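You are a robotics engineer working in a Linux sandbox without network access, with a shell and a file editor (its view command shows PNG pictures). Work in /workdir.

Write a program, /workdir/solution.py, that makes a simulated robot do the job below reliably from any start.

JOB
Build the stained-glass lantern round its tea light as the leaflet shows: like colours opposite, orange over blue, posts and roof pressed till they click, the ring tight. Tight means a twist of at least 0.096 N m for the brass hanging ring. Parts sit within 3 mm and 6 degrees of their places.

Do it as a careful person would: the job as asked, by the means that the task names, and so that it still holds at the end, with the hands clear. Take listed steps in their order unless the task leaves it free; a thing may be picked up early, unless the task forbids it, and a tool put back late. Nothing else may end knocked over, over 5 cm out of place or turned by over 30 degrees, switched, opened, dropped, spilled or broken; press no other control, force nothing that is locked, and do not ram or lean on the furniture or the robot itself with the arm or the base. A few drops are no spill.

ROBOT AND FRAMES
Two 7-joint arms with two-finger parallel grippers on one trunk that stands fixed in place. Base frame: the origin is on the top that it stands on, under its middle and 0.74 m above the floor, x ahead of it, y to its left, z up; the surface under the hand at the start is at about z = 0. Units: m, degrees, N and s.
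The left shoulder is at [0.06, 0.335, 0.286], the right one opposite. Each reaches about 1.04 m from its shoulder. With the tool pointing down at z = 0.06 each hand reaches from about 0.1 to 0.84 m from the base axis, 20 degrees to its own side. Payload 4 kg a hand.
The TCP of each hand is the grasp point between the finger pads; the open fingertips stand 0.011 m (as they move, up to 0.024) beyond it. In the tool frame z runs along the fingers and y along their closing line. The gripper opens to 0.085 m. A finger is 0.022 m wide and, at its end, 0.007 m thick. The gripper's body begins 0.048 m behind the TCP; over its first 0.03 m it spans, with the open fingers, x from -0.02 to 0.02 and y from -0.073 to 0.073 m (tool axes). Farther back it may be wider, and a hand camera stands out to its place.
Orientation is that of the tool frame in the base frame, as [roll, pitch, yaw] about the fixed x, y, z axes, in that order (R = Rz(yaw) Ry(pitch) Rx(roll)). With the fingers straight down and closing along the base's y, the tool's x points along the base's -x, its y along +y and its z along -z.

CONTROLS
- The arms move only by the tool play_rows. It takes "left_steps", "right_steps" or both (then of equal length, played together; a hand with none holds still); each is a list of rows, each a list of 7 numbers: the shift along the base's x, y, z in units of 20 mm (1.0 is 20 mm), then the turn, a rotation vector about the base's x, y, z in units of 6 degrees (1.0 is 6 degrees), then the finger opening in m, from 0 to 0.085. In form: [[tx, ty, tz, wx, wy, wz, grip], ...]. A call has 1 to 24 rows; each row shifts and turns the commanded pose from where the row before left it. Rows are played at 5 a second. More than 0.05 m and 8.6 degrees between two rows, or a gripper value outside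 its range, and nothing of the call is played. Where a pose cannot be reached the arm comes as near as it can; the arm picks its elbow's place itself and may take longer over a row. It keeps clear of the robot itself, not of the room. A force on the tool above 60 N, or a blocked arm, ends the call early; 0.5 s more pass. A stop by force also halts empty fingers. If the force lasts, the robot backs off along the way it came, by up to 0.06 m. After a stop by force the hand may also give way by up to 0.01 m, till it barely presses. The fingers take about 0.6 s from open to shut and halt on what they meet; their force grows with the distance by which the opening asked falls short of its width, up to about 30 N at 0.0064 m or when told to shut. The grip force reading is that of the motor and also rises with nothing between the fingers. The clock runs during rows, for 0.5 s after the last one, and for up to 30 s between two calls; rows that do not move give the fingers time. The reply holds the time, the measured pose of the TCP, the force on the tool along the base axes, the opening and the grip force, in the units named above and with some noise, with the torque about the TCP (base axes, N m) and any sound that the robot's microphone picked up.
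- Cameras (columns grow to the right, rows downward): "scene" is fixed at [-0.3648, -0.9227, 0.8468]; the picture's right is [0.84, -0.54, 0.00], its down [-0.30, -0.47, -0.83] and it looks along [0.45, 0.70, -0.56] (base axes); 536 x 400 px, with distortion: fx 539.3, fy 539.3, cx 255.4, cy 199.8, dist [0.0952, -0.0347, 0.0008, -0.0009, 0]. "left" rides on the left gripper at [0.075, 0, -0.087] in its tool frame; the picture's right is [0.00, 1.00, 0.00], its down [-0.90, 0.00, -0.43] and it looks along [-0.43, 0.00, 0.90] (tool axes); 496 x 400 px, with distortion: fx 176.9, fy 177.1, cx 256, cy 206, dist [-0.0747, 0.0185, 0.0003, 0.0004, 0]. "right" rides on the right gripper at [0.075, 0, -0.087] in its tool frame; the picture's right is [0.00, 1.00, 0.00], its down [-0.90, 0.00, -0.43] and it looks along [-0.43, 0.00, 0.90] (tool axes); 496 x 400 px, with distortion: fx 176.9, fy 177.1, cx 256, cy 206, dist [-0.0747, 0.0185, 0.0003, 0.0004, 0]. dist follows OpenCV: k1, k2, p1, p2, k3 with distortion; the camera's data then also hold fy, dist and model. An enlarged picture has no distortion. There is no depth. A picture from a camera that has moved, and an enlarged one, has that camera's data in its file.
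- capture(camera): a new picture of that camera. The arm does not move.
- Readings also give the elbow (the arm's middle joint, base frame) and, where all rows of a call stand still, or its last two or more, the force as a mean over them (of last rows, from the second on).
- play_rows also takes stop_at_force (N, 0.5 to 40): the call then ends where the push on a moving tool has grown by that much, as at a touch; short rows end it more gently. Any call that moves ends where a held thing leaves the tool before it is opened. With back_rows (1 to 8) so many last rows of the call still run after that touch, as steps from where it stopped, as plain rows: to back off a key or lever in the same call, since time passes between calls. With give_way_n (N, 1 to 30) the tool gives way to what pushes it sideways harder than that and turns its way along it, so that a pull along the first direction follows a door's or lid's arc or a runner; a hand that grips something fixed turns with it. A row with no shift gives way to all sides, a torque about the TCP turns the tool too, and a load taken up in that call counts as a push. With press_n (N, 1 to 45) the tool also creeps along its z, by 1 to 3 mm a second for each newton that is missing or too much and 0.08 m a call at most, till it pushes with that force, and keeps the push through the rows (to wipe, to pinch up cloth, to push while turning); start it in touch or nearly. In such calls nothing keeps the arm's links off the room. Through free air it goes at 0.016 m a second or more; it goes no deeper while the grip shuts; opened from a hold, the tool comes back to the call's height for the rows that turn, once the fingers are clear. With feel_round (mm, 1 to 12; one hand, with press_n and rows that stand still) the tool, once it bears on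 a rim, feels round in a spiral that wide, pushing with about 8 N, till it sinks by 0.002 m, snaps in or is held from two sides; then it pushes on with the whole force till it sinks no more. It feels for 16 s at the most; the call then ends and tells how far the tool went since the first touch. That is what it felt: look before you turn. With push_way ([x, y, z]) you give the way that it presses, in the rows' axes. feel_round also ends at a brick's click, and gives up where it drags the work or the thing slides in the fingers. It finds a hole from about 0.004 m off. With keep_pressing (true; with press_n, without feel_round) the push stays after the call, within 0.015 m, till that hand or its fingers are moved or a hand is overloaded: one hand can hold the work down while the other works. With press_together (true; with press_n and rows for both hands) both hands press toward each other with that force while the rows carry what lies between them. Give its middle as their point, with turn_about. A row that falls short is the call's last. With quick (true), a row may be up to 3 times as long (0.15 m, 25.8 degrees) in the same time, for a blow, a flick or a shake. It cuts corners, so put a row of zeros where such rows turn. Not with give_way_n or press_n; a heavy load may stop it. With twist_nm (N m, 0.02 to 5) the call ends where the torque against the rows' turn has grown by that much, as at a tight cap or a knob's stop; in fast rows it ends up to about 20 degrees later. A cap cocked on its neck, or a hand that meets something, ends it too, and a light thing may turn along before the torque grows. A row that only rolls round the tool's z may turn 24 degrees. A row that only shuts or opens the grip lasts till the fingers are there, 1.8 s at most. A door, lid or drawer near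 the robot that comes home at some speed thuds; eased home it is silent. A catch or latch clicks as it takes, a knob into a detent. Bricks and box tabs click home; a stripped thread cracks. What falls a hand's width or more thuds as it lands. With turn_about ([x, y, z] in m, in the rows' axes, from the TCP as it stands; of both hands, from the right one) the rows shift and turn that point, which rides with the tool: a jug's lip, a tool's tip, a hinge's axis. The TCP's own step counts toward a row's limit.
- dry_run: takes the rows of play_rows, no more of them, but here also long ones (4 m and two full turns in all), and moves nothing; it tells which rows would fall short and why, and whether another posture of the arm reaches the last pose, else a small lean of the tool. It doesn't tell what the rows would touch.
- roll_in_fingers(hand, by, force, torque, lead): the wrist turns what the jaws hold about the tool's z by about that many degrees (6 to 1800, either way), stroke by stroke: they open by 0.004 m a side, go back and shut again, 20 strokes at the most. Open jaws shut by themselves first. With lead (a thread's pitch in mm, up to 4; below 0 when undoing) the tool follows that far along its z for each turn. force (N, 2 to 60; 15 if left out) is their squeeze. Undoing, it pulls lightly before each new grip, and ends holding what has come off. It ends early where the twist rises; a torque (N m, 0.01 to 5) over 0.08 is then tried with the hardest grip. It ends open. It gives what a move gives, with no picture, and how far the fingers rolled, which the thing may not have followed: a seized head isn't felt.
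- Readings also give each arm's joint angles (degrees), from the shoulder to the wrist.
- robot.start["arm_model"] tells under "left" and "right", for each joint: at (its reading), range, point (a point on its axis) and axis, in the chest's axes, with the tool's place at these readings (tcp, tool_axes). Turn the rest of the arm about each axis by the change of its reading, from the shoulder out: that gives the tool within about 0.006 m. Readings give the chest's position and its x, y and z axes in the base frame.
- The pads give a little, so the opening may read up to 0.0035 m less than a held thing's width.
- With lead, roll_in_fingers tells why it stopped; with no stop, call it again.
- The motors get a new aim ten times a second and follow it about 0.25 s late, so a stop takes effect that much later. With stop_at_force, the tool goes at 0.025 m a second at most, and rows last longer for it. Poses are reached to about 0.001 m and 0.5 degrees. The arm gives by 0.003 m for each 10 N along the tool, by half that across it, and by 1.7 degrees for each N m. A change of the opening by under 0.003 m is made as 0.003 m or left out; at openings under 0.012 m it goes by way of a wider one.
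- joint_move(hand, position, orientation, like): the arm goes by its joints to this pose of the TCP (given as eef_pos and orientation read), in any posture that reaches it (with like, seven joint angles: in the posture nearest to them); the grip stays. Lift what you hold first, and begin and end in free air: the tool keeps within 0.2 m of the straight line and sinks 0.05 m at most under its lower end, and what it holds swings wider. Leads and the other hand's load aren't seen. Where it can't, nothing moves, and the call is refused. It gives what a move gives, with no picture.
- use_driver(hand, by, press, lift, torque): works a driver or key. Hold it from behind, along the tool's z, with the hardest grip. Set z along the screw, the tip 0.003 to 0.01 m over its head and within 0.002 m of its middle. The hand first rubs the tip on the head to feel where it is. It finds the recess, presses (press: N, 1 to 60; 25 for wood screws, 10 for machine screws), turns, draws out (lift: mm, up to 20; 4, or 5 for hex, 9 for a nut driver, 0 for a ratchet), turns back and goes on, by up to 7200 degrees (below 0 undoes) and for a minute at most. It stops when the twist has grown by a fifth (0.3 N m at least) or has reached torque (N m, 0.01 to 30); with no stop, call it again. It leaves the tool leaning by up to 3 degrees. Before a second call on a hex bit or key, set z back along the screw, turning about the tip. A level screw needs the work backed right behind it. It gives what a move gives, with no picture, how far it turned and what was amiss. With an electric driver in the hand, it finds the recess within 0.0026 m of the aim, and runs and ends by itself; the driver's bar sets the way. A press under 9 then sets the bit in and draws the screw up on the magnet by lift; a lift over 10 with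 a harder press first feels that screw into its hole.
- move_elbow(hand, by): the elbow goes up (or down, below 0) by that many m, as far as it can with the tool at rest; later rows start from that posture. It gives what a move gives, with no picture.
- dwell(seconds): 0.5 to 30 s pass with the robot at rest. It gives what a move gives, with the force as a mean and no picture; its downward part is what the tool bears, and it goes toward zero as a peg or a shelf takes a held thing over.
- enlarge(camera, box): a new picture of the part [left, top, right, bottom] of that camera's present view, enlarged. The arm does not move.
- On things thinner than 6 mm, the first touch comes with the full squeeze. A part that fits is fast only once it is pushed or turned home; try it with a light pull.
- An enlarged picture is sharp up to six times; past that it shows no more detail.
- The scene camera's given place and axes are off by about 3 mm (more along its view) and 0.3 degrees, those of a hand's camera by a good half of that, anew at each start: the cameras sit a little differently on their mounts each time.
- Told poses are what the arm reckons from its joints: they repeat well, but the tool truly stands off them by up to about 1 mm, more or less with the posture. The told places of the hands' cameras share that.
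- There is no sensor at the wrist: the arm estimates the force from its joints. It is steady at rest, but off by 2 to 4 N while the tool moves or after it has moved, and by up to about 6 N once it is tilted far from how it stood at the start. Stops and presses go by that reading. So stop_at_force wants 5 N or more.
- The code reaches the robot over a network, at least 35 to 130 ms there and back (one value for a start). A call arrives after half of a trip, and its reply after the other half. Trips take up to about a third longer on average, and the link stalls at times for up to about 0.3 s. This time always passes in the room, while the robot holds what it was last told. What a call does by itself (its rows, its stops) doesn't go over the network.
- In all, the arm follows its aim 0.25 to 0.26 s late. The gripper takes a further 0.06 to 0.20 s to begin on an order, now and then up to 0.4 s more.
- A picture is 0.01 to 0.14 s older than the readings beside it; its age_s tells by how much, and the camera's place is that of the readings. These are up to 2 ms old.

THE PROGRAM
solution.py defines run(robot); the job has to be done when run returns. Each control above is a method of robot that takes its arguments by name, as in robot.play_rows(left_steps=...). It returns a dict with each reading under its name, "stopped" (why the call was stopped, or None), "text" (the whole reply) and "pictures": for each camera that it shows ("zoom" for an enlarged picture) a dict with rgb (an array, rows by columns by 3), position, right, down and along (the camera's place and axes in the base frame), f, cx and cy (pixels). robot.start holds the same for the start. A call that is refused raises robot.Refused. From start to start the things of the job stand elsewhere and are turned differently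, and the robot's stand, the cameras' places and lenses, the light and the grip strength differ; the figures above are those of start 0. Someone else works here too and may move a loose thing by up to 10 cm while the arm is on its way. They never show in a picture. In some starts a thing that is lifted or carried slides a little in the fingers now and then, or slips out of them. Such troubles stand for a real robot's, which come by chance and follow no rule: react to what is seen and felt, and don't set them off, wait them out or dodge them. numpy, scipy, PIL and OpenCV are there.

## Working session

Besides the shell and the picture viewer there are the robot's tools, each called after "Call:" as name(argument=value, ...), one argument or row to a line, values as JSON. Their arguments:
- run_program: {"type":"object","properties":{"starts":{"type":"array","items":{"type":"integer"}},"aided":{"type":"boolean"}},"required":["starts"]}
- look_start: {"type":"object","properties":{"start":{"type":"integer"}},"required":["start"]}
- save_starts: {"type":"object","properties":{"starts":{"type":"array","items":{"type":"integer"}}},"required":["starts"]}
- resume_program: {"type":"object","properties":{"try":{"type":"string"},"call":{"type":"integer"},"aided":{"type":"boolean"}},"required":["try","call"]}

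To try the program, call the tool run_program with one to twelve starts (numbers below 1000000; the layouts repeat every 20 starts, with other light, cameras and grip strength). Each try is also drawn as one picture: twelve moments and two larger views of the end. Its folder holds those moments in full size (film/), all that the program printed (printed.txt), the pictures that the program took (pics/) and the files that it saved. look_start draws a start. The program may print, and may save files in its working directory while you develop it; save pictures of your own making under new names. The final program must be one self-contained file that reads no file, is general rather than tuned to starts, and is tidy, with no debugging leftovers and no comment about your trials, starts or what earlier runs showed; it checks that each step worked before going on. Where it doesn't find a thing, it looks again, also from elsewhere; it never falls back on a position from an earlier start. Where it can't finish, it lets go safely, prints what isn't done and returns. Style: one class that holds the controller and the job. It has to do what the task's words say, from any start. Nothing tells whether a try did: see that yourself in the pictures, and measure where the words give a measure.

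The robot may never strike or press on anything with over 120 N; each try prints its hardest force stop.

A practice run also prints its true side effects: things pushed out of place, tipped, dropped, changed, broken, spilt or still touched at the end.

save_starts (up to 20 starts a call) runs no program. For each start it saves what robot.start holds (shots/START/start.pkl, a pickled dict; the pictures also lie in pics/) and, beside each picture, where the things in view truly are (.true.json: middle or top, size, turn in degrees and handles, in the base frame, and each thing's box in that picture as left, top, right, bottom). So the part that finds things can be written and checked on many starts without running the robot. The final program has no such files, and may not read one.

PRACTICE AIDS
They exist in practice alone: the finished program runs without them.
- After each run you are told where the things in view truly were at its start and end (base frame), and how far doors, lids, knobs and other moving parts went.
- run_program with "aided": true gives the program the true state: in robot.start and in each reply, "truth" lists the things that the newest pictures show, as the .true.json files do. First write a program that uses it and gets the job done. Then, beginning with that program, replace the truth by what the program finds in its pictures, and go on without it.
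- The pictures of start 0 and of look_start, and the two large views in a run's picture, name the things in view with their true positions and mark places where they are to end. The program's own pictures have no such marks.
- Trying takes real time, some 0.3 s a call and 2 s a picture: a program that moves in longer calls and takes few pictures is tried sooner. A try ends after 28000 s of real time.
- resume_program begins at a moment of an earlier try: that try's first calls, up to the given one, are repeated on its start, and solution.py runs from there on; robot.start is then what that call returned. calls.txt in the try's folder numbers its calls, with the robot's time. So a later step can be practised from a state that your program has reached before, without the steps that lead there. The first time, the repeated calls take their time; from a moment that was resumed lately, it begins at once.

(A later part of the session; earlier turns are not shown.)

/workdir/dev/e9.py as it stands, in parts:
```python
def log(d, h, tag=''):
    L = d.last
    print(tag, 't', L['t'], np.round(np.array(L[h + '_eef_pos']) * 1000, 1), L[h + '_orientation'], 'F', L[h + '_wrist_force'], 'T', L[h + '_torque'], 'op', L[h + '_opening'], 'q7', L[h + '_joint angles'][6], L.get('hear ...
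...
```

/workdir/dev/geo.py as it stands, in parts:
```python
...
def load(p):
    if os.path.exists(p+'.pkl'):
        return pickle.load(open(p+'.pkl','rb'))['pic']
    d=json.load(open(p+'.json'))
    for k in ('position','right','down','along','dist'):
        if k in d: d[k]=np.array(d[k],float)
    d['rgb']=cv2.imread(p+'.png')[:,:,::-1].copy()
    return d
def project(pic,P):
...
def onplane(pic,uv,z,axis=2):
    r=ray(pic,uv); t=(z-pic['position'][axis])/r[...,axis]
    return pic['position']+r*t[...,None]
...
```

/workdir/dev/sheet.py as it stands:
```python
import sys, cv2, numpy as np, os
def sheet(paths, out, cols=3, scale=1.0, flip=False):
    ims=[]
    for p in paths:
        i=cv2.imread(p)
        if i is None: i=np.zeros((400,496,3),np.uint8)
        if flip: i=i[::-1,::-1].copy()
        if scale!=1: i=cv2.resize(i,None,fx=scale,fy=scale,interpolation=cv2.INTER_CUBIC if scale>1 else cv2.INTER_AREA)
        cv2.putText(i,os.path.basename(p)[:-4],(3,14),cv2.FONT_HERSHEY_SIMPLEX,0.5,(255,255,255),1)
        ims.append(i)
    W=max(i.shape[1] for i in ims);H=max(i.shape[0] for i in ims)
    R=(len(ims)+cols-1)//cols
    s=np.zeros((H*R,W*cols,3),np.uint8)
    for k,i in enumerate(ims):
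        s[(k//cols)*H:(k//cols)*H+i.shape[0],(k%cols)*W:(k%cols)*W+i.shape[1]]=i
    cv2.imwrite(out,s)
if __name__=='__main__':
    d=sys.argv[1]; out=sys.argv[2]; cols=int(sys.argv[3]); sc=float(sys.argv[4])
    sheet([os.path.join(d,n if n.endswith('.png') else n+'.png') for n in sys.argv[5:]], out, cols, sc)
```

```bash
cd /workdir;  cut -c1-200 runs/012_start0/printed.txt | head -60; python3 dev/sheet.py runs/012_start0 /tmp/a.png 4 0.9 v0 v1 v2 v3 v4 v5 v6 end
```

```text
 t 265.3 [ 329.9 -200.9  200. ] [104.9, 0.2, -180.0] F [0.8, 1.0, 2.6] T [-0.25, -0.03, 0.22] op 0.0601 q7 167.9  
start t 265.3 [230.8 -49.4 218. ] [-179.9, 0.1, -0.3] F [-0.6, 0.8, 0.7] T [-0.15, 0.28, 0.06] op 0.0209 q7 -67.3  
touch t 266.2 [230.6 -50.  217. ] [-179.9, 0.2, -0.3] F [-2.0, 2.9, 3.6] T [-0.2, 0.24, -0.13] op 0.0209 q7 -67.3  
turn t 269.9 [230.6 -49.7 216.1] [-180.0, -0.1, 180.0] F [-3.3, 1.6, 4.6] T [0.08, -0.22, -0.17] op 0.0209 q7 75.9  
regrip t 274.6 [231.2 -49.9 214.6] [179.9, -0.1, -0.2] F [0.3, 2.9, 0.4] T [0.0, 0.01, -0.15] op 0.0209 q7 -34.2  
turn t 278.0 [230.7 -49.8 214.4] [-179.7, -0.1, 179.4] F [-2.3, 3.6, 2.3] T [-0.01, 0.09, -0.11] op 0.0209 q7 85.1  
regrip t 282.3 [231.5 -49.7 213.5] [179.9, 0.1, 0.1] F [-1.2, 2.7, 2.1] T [-0.01, 0.0, -0.02] op 0.0209 q7 -25.4  
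turn t 285.3 [230.8 -50.  213.3] [-179.7, 0.1, 179.4] F [-2.7, 4.2, 2.5] T [-0.23, 0.18, -0.01] op 0.0209 q7 85.9  
regrip t 290.7 [231.4 -50.  212.7] [-180.0, 0.0, 0.1] F [-1.1, 2.7, 0.6] T [0.08, -0.11, -0.01] op 0.0209 q7 -24.2  
turn t 293.6 [230.2 -50.  212.3] [-179.6, -0.1, 179.4] F [-1.9, 4.5, 2.0] T [-0.12, 0.24, -0.06] op 0.0209 q7 87.1  
regrip t 298.8 [231.2 -50.1 211.5] [179.9, 0.1, 0.1] F [0.4, 1.7, 0.7] T [-0.1, 0.11, -0.09] op 0.0209 q7 -22.7  
turn t 302.2 [230.2 -50.2 210.8] [-179.8, -0.1, 179.6] F [-4.3, 4.5, 4.3] T [-0.2, 0.01, 0.11] op 0.0209 q7 88.0  
regrip t 307.3 [231.8 -50.2 209.9] [-179.8, 0.0, -0.1] F [1.1, 0.9, 0.8] T [0.0, 0.25, 0.09] op 0.0209 q7 -21.4  
turn t 310.2 [230.3 -50.2 209.5] [-179.7, -0.2, 179.4] F [-2.3, 4.3, 1.5] T [-0.21, 0.03, -0.07] op 0.0209 q7 88.1  
regrip t 314.9 [231.4 -50.1 208.5] [-179.9, -0.1, 0.1] F [-0.2, 1.5, 1.6] T [-0.08, -0.05, 0.13] op 0.0209 q7 -21.5  
turn t 317.8 [230.4 -50.  208.1] [-179.6, 0.0, 179.4] F [-3.6, 2.6, 2.3] T [0.2, 0.17, -0.19] op 0.0209 q7 87.8  
regrip t 323.3 [231.1 -49.8 207.6] [-180.0, 0.1, -0.1] F [-1.4, 2.2, 0.0] T [-0.22, -0.14, 0.07] op 0.0209 q7 -21.3  
turn t 326.3 [230.6 -49.8 207. ] [-179.7, 0.1, 179.6] F [-4.5, 3.0, 1.7] T [0.16, -0.24, -0.01] op 0.0209 q7 87.1  
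regrip t 331.4 [231.7 -50.  205.7] [-179.9, 0.1, 0.0] F [-0.3, 2.1, 0.7] T [0.1, -0.09, 0.03] op 0.0209 q7 -21.3  
turn t 334.4 [230.7 -50.2 205.8] [-179.7, -0.2, 179.7] F [-4.6, 4.4, 2.5] T [-0.11, -0.21, 0.02] op 0.0209 q7 87.2  
regrip t 339.7 [231.7 -50.4 205.6] [180.0, 0.1, 0.0] F [0.1, 1.2, 1.7] T [0.06, -0.06, -0.05] op 0.0209 q7 -21.2  
turn t 342.7 [229.6 -50.3 205.5] [-179.8, -0.2, 179.6] F [-4.3, 5.2, 4.7] T [0.02, 0.09, -0.01] op 0.0209 q7 87.0  
regrip t 347.6 [231.8 -50.5 205.8] [180.0, 0.1, 0.2] F [0.9, 1.5, 5.4] T [0.04, 0.07, 0.11] op 0.0209 q7 -21.5  
turn t 350.5 [229.  -50.4 205.4] [-179.9, 0.0, 179.8] F [-4.7, 3.4, 6.9] T [-0.03, -0.23, -0.11] op 0.0209 q7 86.5  
regrip t 355.9 [231.1 -50.4 205.2] [179.9, 0.0, 0.0] F [-1.7, 3.1, 7.3] T [-0.2, 0.18, -0.01] op 0.0205 q7 -21.1  
turn t 360.1 [228.9 -50.8 205.4] [-180.0, -0.3, -172.2] F [-1.3, 2.3, 1.0] T [0.01, 0.06, -0.07] op 0.0209 q7 82.4  stopped in row 12 (left hand): the torqu
step t 361.4 [229.  -50.7 205.4] [-180.0, -0.3, -173.1] F [-0.5, 1.5, 0.4] T [0.02, -0.14, 0.17] op 0.0209 q7 83.2  
step t 362.5 [229.  -50.7 205.4] [-180.0, -0.3, -174.5] F [-0.4, 0.8, 0.4] T [0.22, -0.12, 0.22] op 0.0209 q7 84.4  
step t 363.7 [228.9 -50.6 205.4] [180.0, -0.4, -176.1] F [-0.7, 0.9, 0.5] T [0.09, -0.03, 0.07] op 0.0209 q7 85.7  
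step t 364.9 [229.1 -50.6 205.4] [180.0, -0.4, -177.7] F [0.4, 0.6, 0.3] T [0.14, 0.08, 0.3] op 0.0209 q7 87.1  
step t 366.0 [229.1 -50.5 205.4] [180.0, -0.3, -179.3] F [0.1, 1.2, 0.2] T [0.0, -0.1, 0.29] op 0.0209 q7 88.4  
step t 367.2 [229.1 -50.5 205.4] [-180.0, -0.3, 179.1] F [-0.2, 1.4, 0.2] T [-0.09, -0.15, 0.19] op 0.0209 q7 89.7  
step t 368.4 [229.  -50.4 205.4] [-180.0, -0.3, 177.7] F [0.2, 1.0, 0.2] T [-0.08, 0.03, 0.13] op 0.0209 q7 90.9  
step t 369.5 [228.9 -50.4 205.4] [180.0, -0.3, 176.3] F [0.0, 0.9, 0.5] T [0.01, 0.15, 0.06] op 0.0209 q7 92.0  
step t 370.7 [229.2 -50.4 205.4] [-180.0, -0.3, 174.5] F [0.6, 0.9, 0.2] T [0.1, 0.05, 0.1] op 0.0209 q7 93.6  
step t 371.9 [229.1 -50.4 205.4] [180.0, -0.3, 173.2] F [0.1, 1.1, 0.1] T [0.01, 0.06, 0.18] op 0.0209 q7 94.6  
step t 373.0 [229.1 -50.3 205.4] [-180.0, -0.3, 171.7] F [-0.1, 0.9, 0.4] T [-0.02, -0.03, 0.07] op 0.0209 q7 95.9  
step t 374.2 [229.4 -50.4 205.4] [179.9, -0.4, 170.3] F [-1.2, 2.3, 0.9] T [0.1, -0.02, 0.11] op 0.0209 q7 97.1  
step t 375.4 [229.4 -50.3 205.3] [179.9, -0.4, 168.9] F [1.1, 3.1, 0.8] T [0.02, -0.06, 0.25] op 0.0205 q7 98.3  
step t 376.6 [229.6 -50.3 205.3] [179.8, -0.3, 167.4] F [1.1, 3.6, 0.8] T [0.01, -0.21, 0.22] op 0.0205 q7 99.5  
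step t 377.7 [229.9 -50.4 205.3] [179.7, -0.3, 165.8] F [0.8, 3.6, 1.1] T [-0.13, -0.24, 0.29] op 0.0205 q7 100.7  
step t 378.9 [229.6 -50.2 205.3] [179.9, -0.3, 159.9] F [0.9, 2.2, 0.0] T [0.16, -0.36, 0.12] op 0.0209 q7 105.6  
step t 380.1 [229.3 -50.4 205.4] [179.7, -0.3, 153.8] F [1.0, 4.0, -0.1] T [0.09, -0.17, 0.15] op 0.0209 q7 110.5  
step t 381.2 [229.3 -50.1 205.4] [179.8, -0.4, 148.0] F [1.6, 3.9, -0.2] T [-0.23, 0.29, 0.29] op 0.0205 q7 115.4  
step t 382.4 [228.9 -49.8 205.5] [180.0, -0.5, 141.9] F [0.3, 4.3, 0.4] T [0.15, -0.27, 0.2] op 0.0209 q7 120.5  
step t 383.6 [228.7 -50.1 205.7] [179.9, -0.3, 136.4] F [-0.4, 5.0, 0.3] T [-0.08, -0.05, 0.51] op 0.0211 q7 124.7  
step t 384.7 [229.4 -51.1 206.9] [179.7, -0.2, 129.4] F [-0.2, 1.7, 2.9] T [-0.09, -0.2, -0.07] op 0.0211 q7 130.4 pop, pop, pop, pop, pop 
```

View /tmp/a.png

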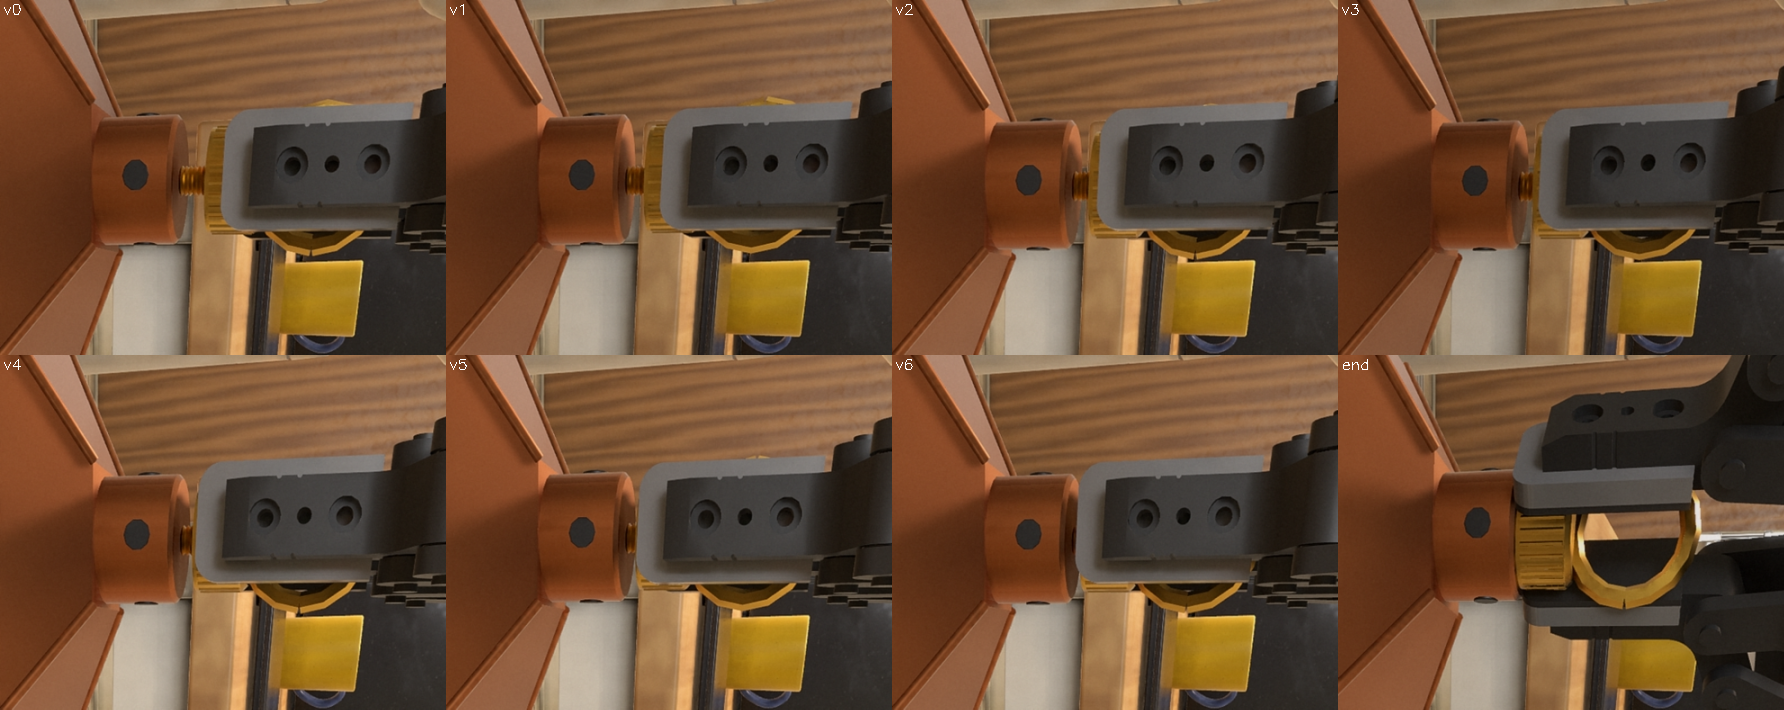

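```bash
cd /workdir; python3 - <<'E'
import cv2,numpy as np
ims=[]
for n in ['v0','v7','v8','v9','v10','v11','v12','end']:
    i=cv2.imread(f'runs/012_start0/{n}.png')[90:320,80:420]
    i=cv2.rotate(i,cv2.ROTATE_90_COUNTERCLOCKWISE); i=cv2.resize(i,None,fx=2,fy=2,interpolation=cv2.INTER_CUBIC)
    cv2.putText(i,n,(5,20),0,0.7,(255,255,255),2); ims.append(i)
cv2.imwrite('/tmp/a.png',np.vstack([np.hstack(ims[:4]),np.hstack(ims[4:])]))
import sys; sys.path.insert(0,'dev')
from geo import *
p=load('runs/012_start0/v0'); print({k:v for k,v in p.items() if k!='rgb'})
for nm,uv in dict(chim_bot=(105,201),chim_top=(200,201),nutbot=(230,201)).items(): print(nm,onplane(p,uv,-0.05,1))
E
```

```text
{'position': array([ 0.255 , -0.2848,  0.222 ]), 'right': array([-0.0041,  0.2577,  0.9662]), 'down': array([ 0.9015, -0.4174,  0.1151]), 'along': array([ 0.4329,  0.8715, -0.2305]), 'f': 965.6, 'cx': 104.2, 'cy': 797.7, 'age_s': 0.036}
chim_bot [ 0.22918636 -0.05        0.15947257]
chim_top [ 0.229671   -0.05        0.18016963]
nutbot [ 0.22981965 -0.05        0.18651807]
```

View /tmp/a.png

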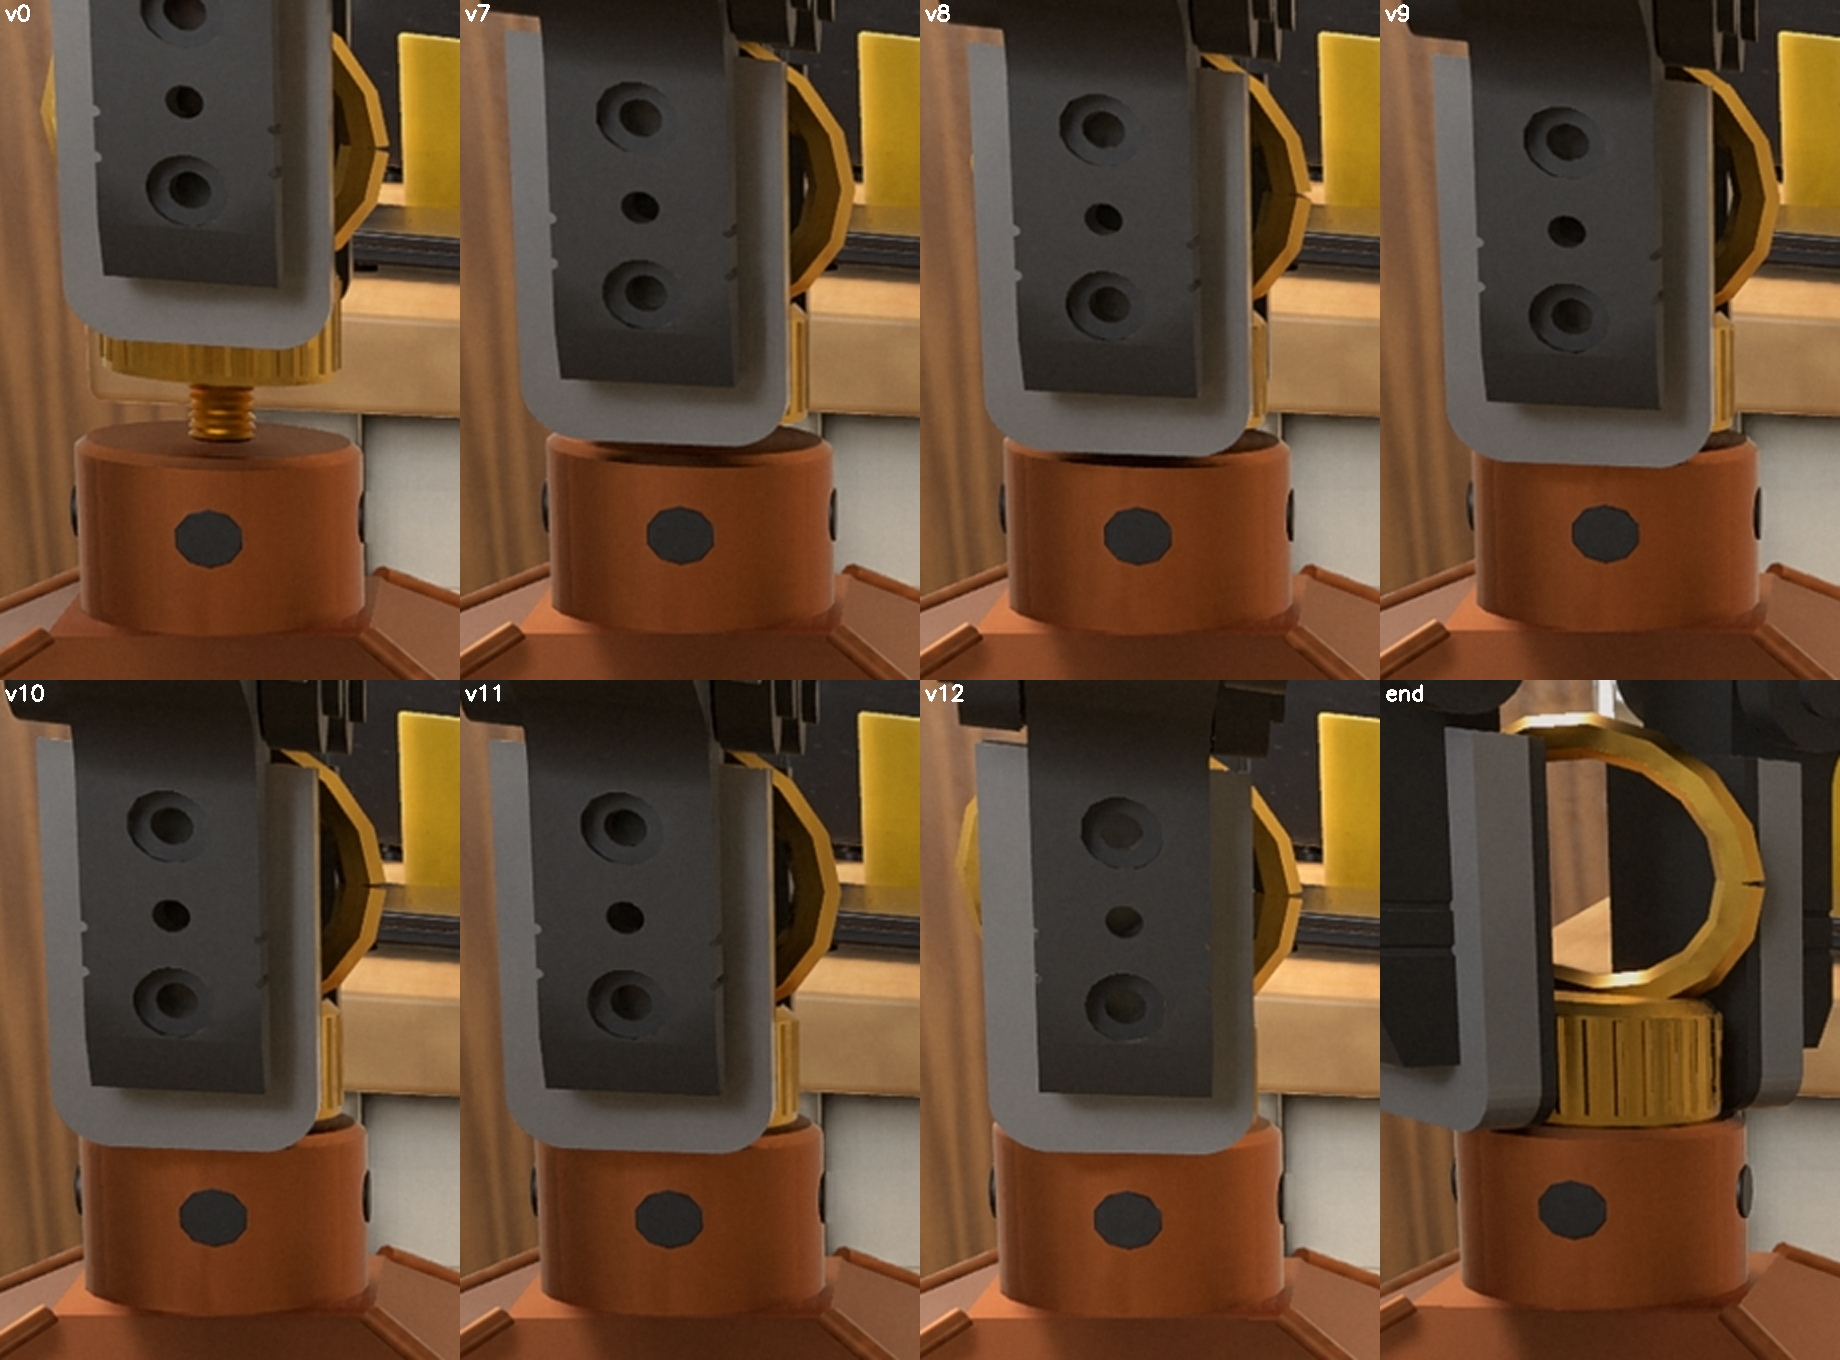

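```bash
cd /workdir; cat > /tmp/c.py <<'E'
import sys; sys.path.insert(0,'dev')
from geo import *
np.set_printoptions(precision=2,suppress=True,linewidth=220)
def feat(p):
    L=np.log(cv2.GaussianBlur(p['rgb'].astype(np.float32),(0,0),0.7)+8)
    return np.dstack([L[...,0]-L[...,1],L[...,2]-L[...,1],L.mean(-1)])
pts={'sv_left':dict(blue=[.213,.11,.06],green=[.213,.2,.07],green2=[.213,.155,.06],bar=[.213,.285,.033],tea=[.325,.205,.031],ring=[.314,.28,.027],base=[.231,-.02,.029],shadow=[.1,.2,0],label=[.46,.2,.03]),
'sv_right':dict(orange=[.213,-.165,.05],orange2=[.213,-.21,.055],red=[.213,-.3,.05],base=[.231,-.02,.029],roofa=[.29,-.24,.03],roofb=[.324,-.2,.03],roofc=[.324,-.28,.03],posttop=[.273,-.365,.129],postside=[.273,-.357,.08],block=[.185,-.16,.03],socket=[.273,-.092,.029]),
'post':dict(top=[.273,-.365,.129],wood=[.3,-.4,.015],roof=[.3,-.28,.03],red=[.213,-.3,.05]),
'base':dict(base=[.231,-.02,.029],block=[.176,-.005,.03],socket=[.189,-.092,.029],wood=[.231,-.12,.015]),
'ring':dict(ring=[.314,.28,.027],ring2=[.326,.28,.027],shadow=[.33,.262,.015]),'tea':dict(wax=[.325,.205,.031]),'bar':dict(bar=[.213,.285,.033],fl=[.213,.2825,.033],sh=[.213,.277,.015]),'orange':dict(o=[.213,-.21,.055],o2=[.213,-.165,.05],wood=[.213,-.19,.015]),'roof':dict(a=[.29,-.24,.03],b=[.324,-.2,.03],stud=[.324,-.24,.071])}
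for n,P in pts.items():
    out={k:[] for k in P}; W=[]
    for s in range(101,107):
        r=f'runs/010_start{s}/'
        h='sv_left' if n in('sv_left','ring','tea','bar') else 'sv_right'
        w=np.median(feat(load(r+h))[:270].reshape(-1,3),0); W.append(w)
        p=load(r+n); F=feat(p)-w
        for k,q in P.items():
            u,v=np.clip(np.round(project(p,q)).astype(int),0,393 if 0 else [495,393]); out[k].append(F[v,u])
    if n[:2]=='sv': print(n,'wood',np.array(W).T)
    for k in P: print(n,k,*np.array(out[k]).T)
E
python3 /tmp/c.py
```

```text
sv_left wood [[ 0.27  0.21  0.22  0.24  0.27  0.27]
 [-0.39 -0.35 -0.35 -0.38 -0.41 -0.41]
 [ 4.67  4.77  4.79  4.75  4.73  4.76]]
sv_left blue [-0.47 -0.42 -0.46 -0.24 -0.34 -0.43] [1.06 1.05 1.04 0.92 1.01 1.03] [-0.82 -0.83 -0.77 -0.62 -0.75 -0.77]
sv_left green [-1.06 -0.87 -0.79 -0.94 -0.86 -0.61] [-0.42 -0.42 -0.46 -0.4  -0.46 -0.37] [-0.78 -0.67 -0.74 -0.77 -0.94 -0.64]
sv_left green2 [-0.95 -0.96 -0.89 -0.63 -0.51 -0.76] [-0.66 -0.53 -0.56 -0.55 -0.36 -0.55] [-0.95 -0.8  -0.81 -0.71 -0.52 -0.8 ]
sv_left bar [-0.06 -0.14 -0.08 -0.11 -0.04 -0.04] [0.22 0.31 0.24 0.26 0.23 0.14] [-1.12 -0.63 -0.68 -0.74 -0.45 -0.12]
sv_left tea [-0.12 -0.12 -0.11 -0.1  -0.1  -0.12] [0.2  0.2  0.19 0.19 0.19 0.19] [0.47 0.45 0.46 0.43 0.45 0.46]
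sv_left ring [0.15 0.15 0.14 0.14 0.15 0.17] [-0.64 -0.61 -0.67 -0.58 -0.66 -0.74] [-0.49 -0.46 -0.48 -0.39 -0.48 -0.54]
sv_left base [0.33 0.33 0.3  0.3  0.29 0.29] [-0.17 -0.11 -0.14 -0.21 -0.11 -0.1 ] [-0.54 -0.38 -0.47 -0.51 -0.33 -0.3 ]
sv_left shadow [-0.03 -0.01 -0.01 -0.02 -0.01 -0.02] [0.02 0.03 0.02 0.01 0.04 0.03] [-0.16 -0.1  -0.17 -0.14 -0.14 -0.17]
sv_left label [-0.11 -0.1  -0.13 -0.11 -0.11 -0.11] [0.21 0.2  0.23 0.22 0.21 0.22] [0.36 0.16 0.19 0.38 0.36 0.38]
sv_right wood [[ 0.22  0.23  0.19  0.21  0.28  0.26]
 [-0.35 -0.37 -0.34 -0.37 -0.42 -0.4 ]
 [ 4.65  4.58  4.69  4.61  4.64  4.61]]
sv_right orange [0.24 0.42 0.4  0.33 0.39 0.36] [-0.28 -0.75 -0.72 -0.51 -0.81 -0.65] [-0.1  -0.14 -0.17 -0.14 -0.16 -0.16]
sv_right orange2 [0.28 0.33 0.28 0.29 0.3  0.29] [-0.31 -0.62 -0.44 -0.39 -0.51 -0.45] [-0.34 -0.22 -0.24 -0.19 -0.2  -0.38]
sv_right red [0.69 0.96 0.81 1.03 0.56 0.97] [ 0.01 -0.05  0.02 -0.02  0.07  0.01] [-0.36 -0.56 -0.45 -0.67 -0.26 -0.59]
sv_right base [0.39 0.36 0.37 0.33 0.37 0.35] [-0.28 -0.26 -0.3  -0.29 -0.27 -0.31] [0.11 0.2  0.13 0.23 0.2  0.21]
sv_right roofa [0.39 0.41 0.38 0.39 0.4  0.37] [-0.27 -0.29 -0.29 -0.28 -0.3  -0.29] [-0.74 -0.76 -0.76 -0.76 -0.8  -0.77]
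sv_right roofb [0.43 0.42 0.39 0.39 0.42 0.41] [-0.35 -0.36 -0.33 -0.35 -0.33 -0.36] [-0.48 -0.49 -0.44 -0.44 -0.45 -0.43]
sv_right roofc [0.35 0.35 0.34 0.35 0.36 0.35] [-0.24 -0.3  -0.26 -0.27 -0.28 -0.26] [-0.65 -0.66 -0.68 -0.62 -0.7  -0.64]
sv_right posttop [0.22 0.25 0.22 0.24 0.2  0.24] [-0.11 -0.12 -0.06 -0.09 -0.05 -0.09] [0.18 0.17 0.03 0.14 0.15 0.13]
sv_right postside [0.63 0.66 0.64 0.44 0.64 0.71] [-0.53 -0.4  -0.44 -0.38 -0.49 -0.46] [-1.44 -1.49 -1.42 -1.04 -1.44 -1.58]
sv_right block [0.16 0.33 0.31 0.26 0.42 0.18] [-0.14 -0.47 -0.44 -0.29 -0.86 -0.2 ] [-0.09 -0.15 -0.19 -0.16 -0.24 -0.11]
sv_right socket [0.32 0.89 0.87 0.4  0.87 0.89] [-0.12 -0.12 -0.18 -0.23 -0.1  -0.25] [-0.45 -1.73 -1.87 -0.55 -1.81 -1.66]
post top [0.31 0.35 0.33 0.32 0.32 0.33] [-0.21 -0.27 -0.23 -0.25 -0.25 -0.22] [-0.53 -0.71 -0.67 -0.54 -0.64 -0.63]
post wood [ 0.01 -0.    0.01  0.01 -0.01  0.02] [-0.02  0.   -0.01 -0.01  0.01 -0.01] [-0.02 -0.04 -0.08  0.1  -0.07 -0.  ]
post roof [0.29 0.31 0.31 0.32 0.31 0.31] [-0.19 -0.21 -0.18 -0.19 -0.22 -0.2 ] [-0.28 -0.45 -0.45 -0.34 -0.41 -0.41]
post red [0.35 1.27 1.44 1.52 0.94 1.59] [0.04 0.08 0.08 0.11 0.02 0.12] [-0.3  -0.6  -0.78 -0.72 -0.39 -0.84]
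base base [0.37 0.36 0.35 0.36 0.37 0.35] [-0.26 -0.28 -0.28 -0.27 -0.26 -0.27] [-0.49 -0.61 -0.53 -0.48 -0.61 -0.47]
base block [0.12 0.11 0.1  0.23 0.11 0.11] [-0.07 -0.05 -0.03 -0.2  -0.08 -0.06] [-0.06 -0.23 -0.16 -0.52 -0.18 -0.04]
base socket [0.54 0.56 0.58 0.54 0.69 0.56] [-0.42 -0.17 -0.4  -0.37 -0.28 -0.28] [-1.47 -1.48 -1.46 -1.45 -1.63 -1.37]
base wood [-0.    0.01  0.02  0.01  0.02  0.01] [-0.   -0.01  0.01 -0.    0.    0.01] [0.17 0.03 0.12 0.12 0.05 0.15]
ring ring [0.15 0.16 0.14 0.14 0.13 0.15] [-0.64 -0.63 -0.65 -0.67 -0.65 -0.65] [-0.55 -0.59 -0.53 -0.5  -0.57 -0.5 ]
ring ring2 [0.19 0.16 0.16 0.17 0.17 0.17] [-0.75 -0.87 -0.74 -0.58 -0.78 -0.76] [-0.96 -1.05 -0.93 -0.66 -0.91 -0.91]
ring shadow [-0.01  0.    0.01  0.03  0.02  0.02] [-0.04 -0.02 -0.03  0.   -0.05 -0.01] [ 0.15  0.09  0.14 -0.06 -0.13  0.08]
tea wax [-0.12 -0.12 -0.11 -0.11 -0.11 -0.11] [0.21 0.2  0.19 0.19 0.19 0.2 ] [0.52 0.51 0.47 0.42 0.43 0.52]
bar bar [-0.15 -0.16 -0.16 -0.15 -0.16 -0.2 ] [0.32 0.33 0.32 0.31 0.32 0.36] [-0.85 -0.85 -0.83 -0.79 -0.9  -0.74]
bar fl [-0.15 -0.11 -0.15 -0.18 -0.15 -0.15] [0.3  0.31 0.32 0.34 0.28 0.31] [-0.44 -0.51 -0.48 -0.51 -0.61 -0.78]
bar sh [-0.02  0.01  0.01  0.   -0.02 -0.  ] [-0.03 -0.01  0.02 -0.01 -0.03  0.01] [-0.61 -0.58 -0.64 -0.69 -0.68 -0.69]
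orange o [0.11 0.39 0.39 0.38 0.22 0.39] [-0.09 -1.79 -1.58 -1.67 -0.37 -1.71] [-0.06 -0.75 -0.62 -0.54 -0.09 -0.55]
orange o2 [0.25 0.46 0.43 0.51 0.43 0.49] [-0.3  -1.33 -1.08 -2.11 -0.89 -2.01] [-0.02 -0.46 -0.33 -0.63 -0.12 -0.57]
orange wood [ 0.01 -0.    0.01  0.    0.    0.01] [0.   0.01 0.01 0.02 0.01 0.01] [-0.22 -0.4  -0.35 -0.2  -0.19 -0.21]
roof a [0.38 0.39 0.39 0.4  0.39 0.39] [-0.34 -0.32 -0.32 -0.31 -0.34 -0.32] [-0.72 -0.86 -0.82 -0.76 -0.82 -0.79]
roof b [0.42 0.39 0.42 0.41 0.41 0.41] [-0.37 -0.36 -0.36 -0.35 -0.36 -0.41] [-0.51 -0.64 -0.6  -0.52 -0.56 -0.54]
roof stud [0.35 0.09 0.09 0.09 0.15 0.1 ] [-0.6  -0.62 -0.58 -0.58 -0.54 -0.61] [-0.47 -0.63 -0.57 -0.53 -0.47 -0.56]
```

```bash
cd /workdir; python3 - <<'E'
import cv2,numpy as np
def crop(p,x0,y0,w,h,s):
    i=cv2.imread(p+'.png')[y0:y0+h,x0:x0+w]; i=cv2.resize(i,None,fx=s,fy=s,interpolation=cv2.INTER_CUBIC)
    i=(255*(i/255.)**0.7).astype(np.uint8)
    o=np.zeros((600,600,3),np.uint8); o[:min(600,i.shape[0]),:min(600,i.shape[1])]=i[:600,:600]; return o
A=[crop('runs/004_start0/barz1',100,0,300,300,2),crop('runs/010_start101/bar',190,90,100,100,6),crop('runs/010_start103/post2',190,150,100,100,6),
crop('runs/007_start0/bar0_view',200,180,120,120,5),crop('runs/007_start0/tall2_view',200,200,120,120,5),crop('runs/007_start0/post0_over',170,150,200,200,3)]
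cv2.imwrite('/tmp/a.png',np.vstack([np.hstack(A[:3]),np.hstack(A[3:])]))
E
```

```text
(no output)
```

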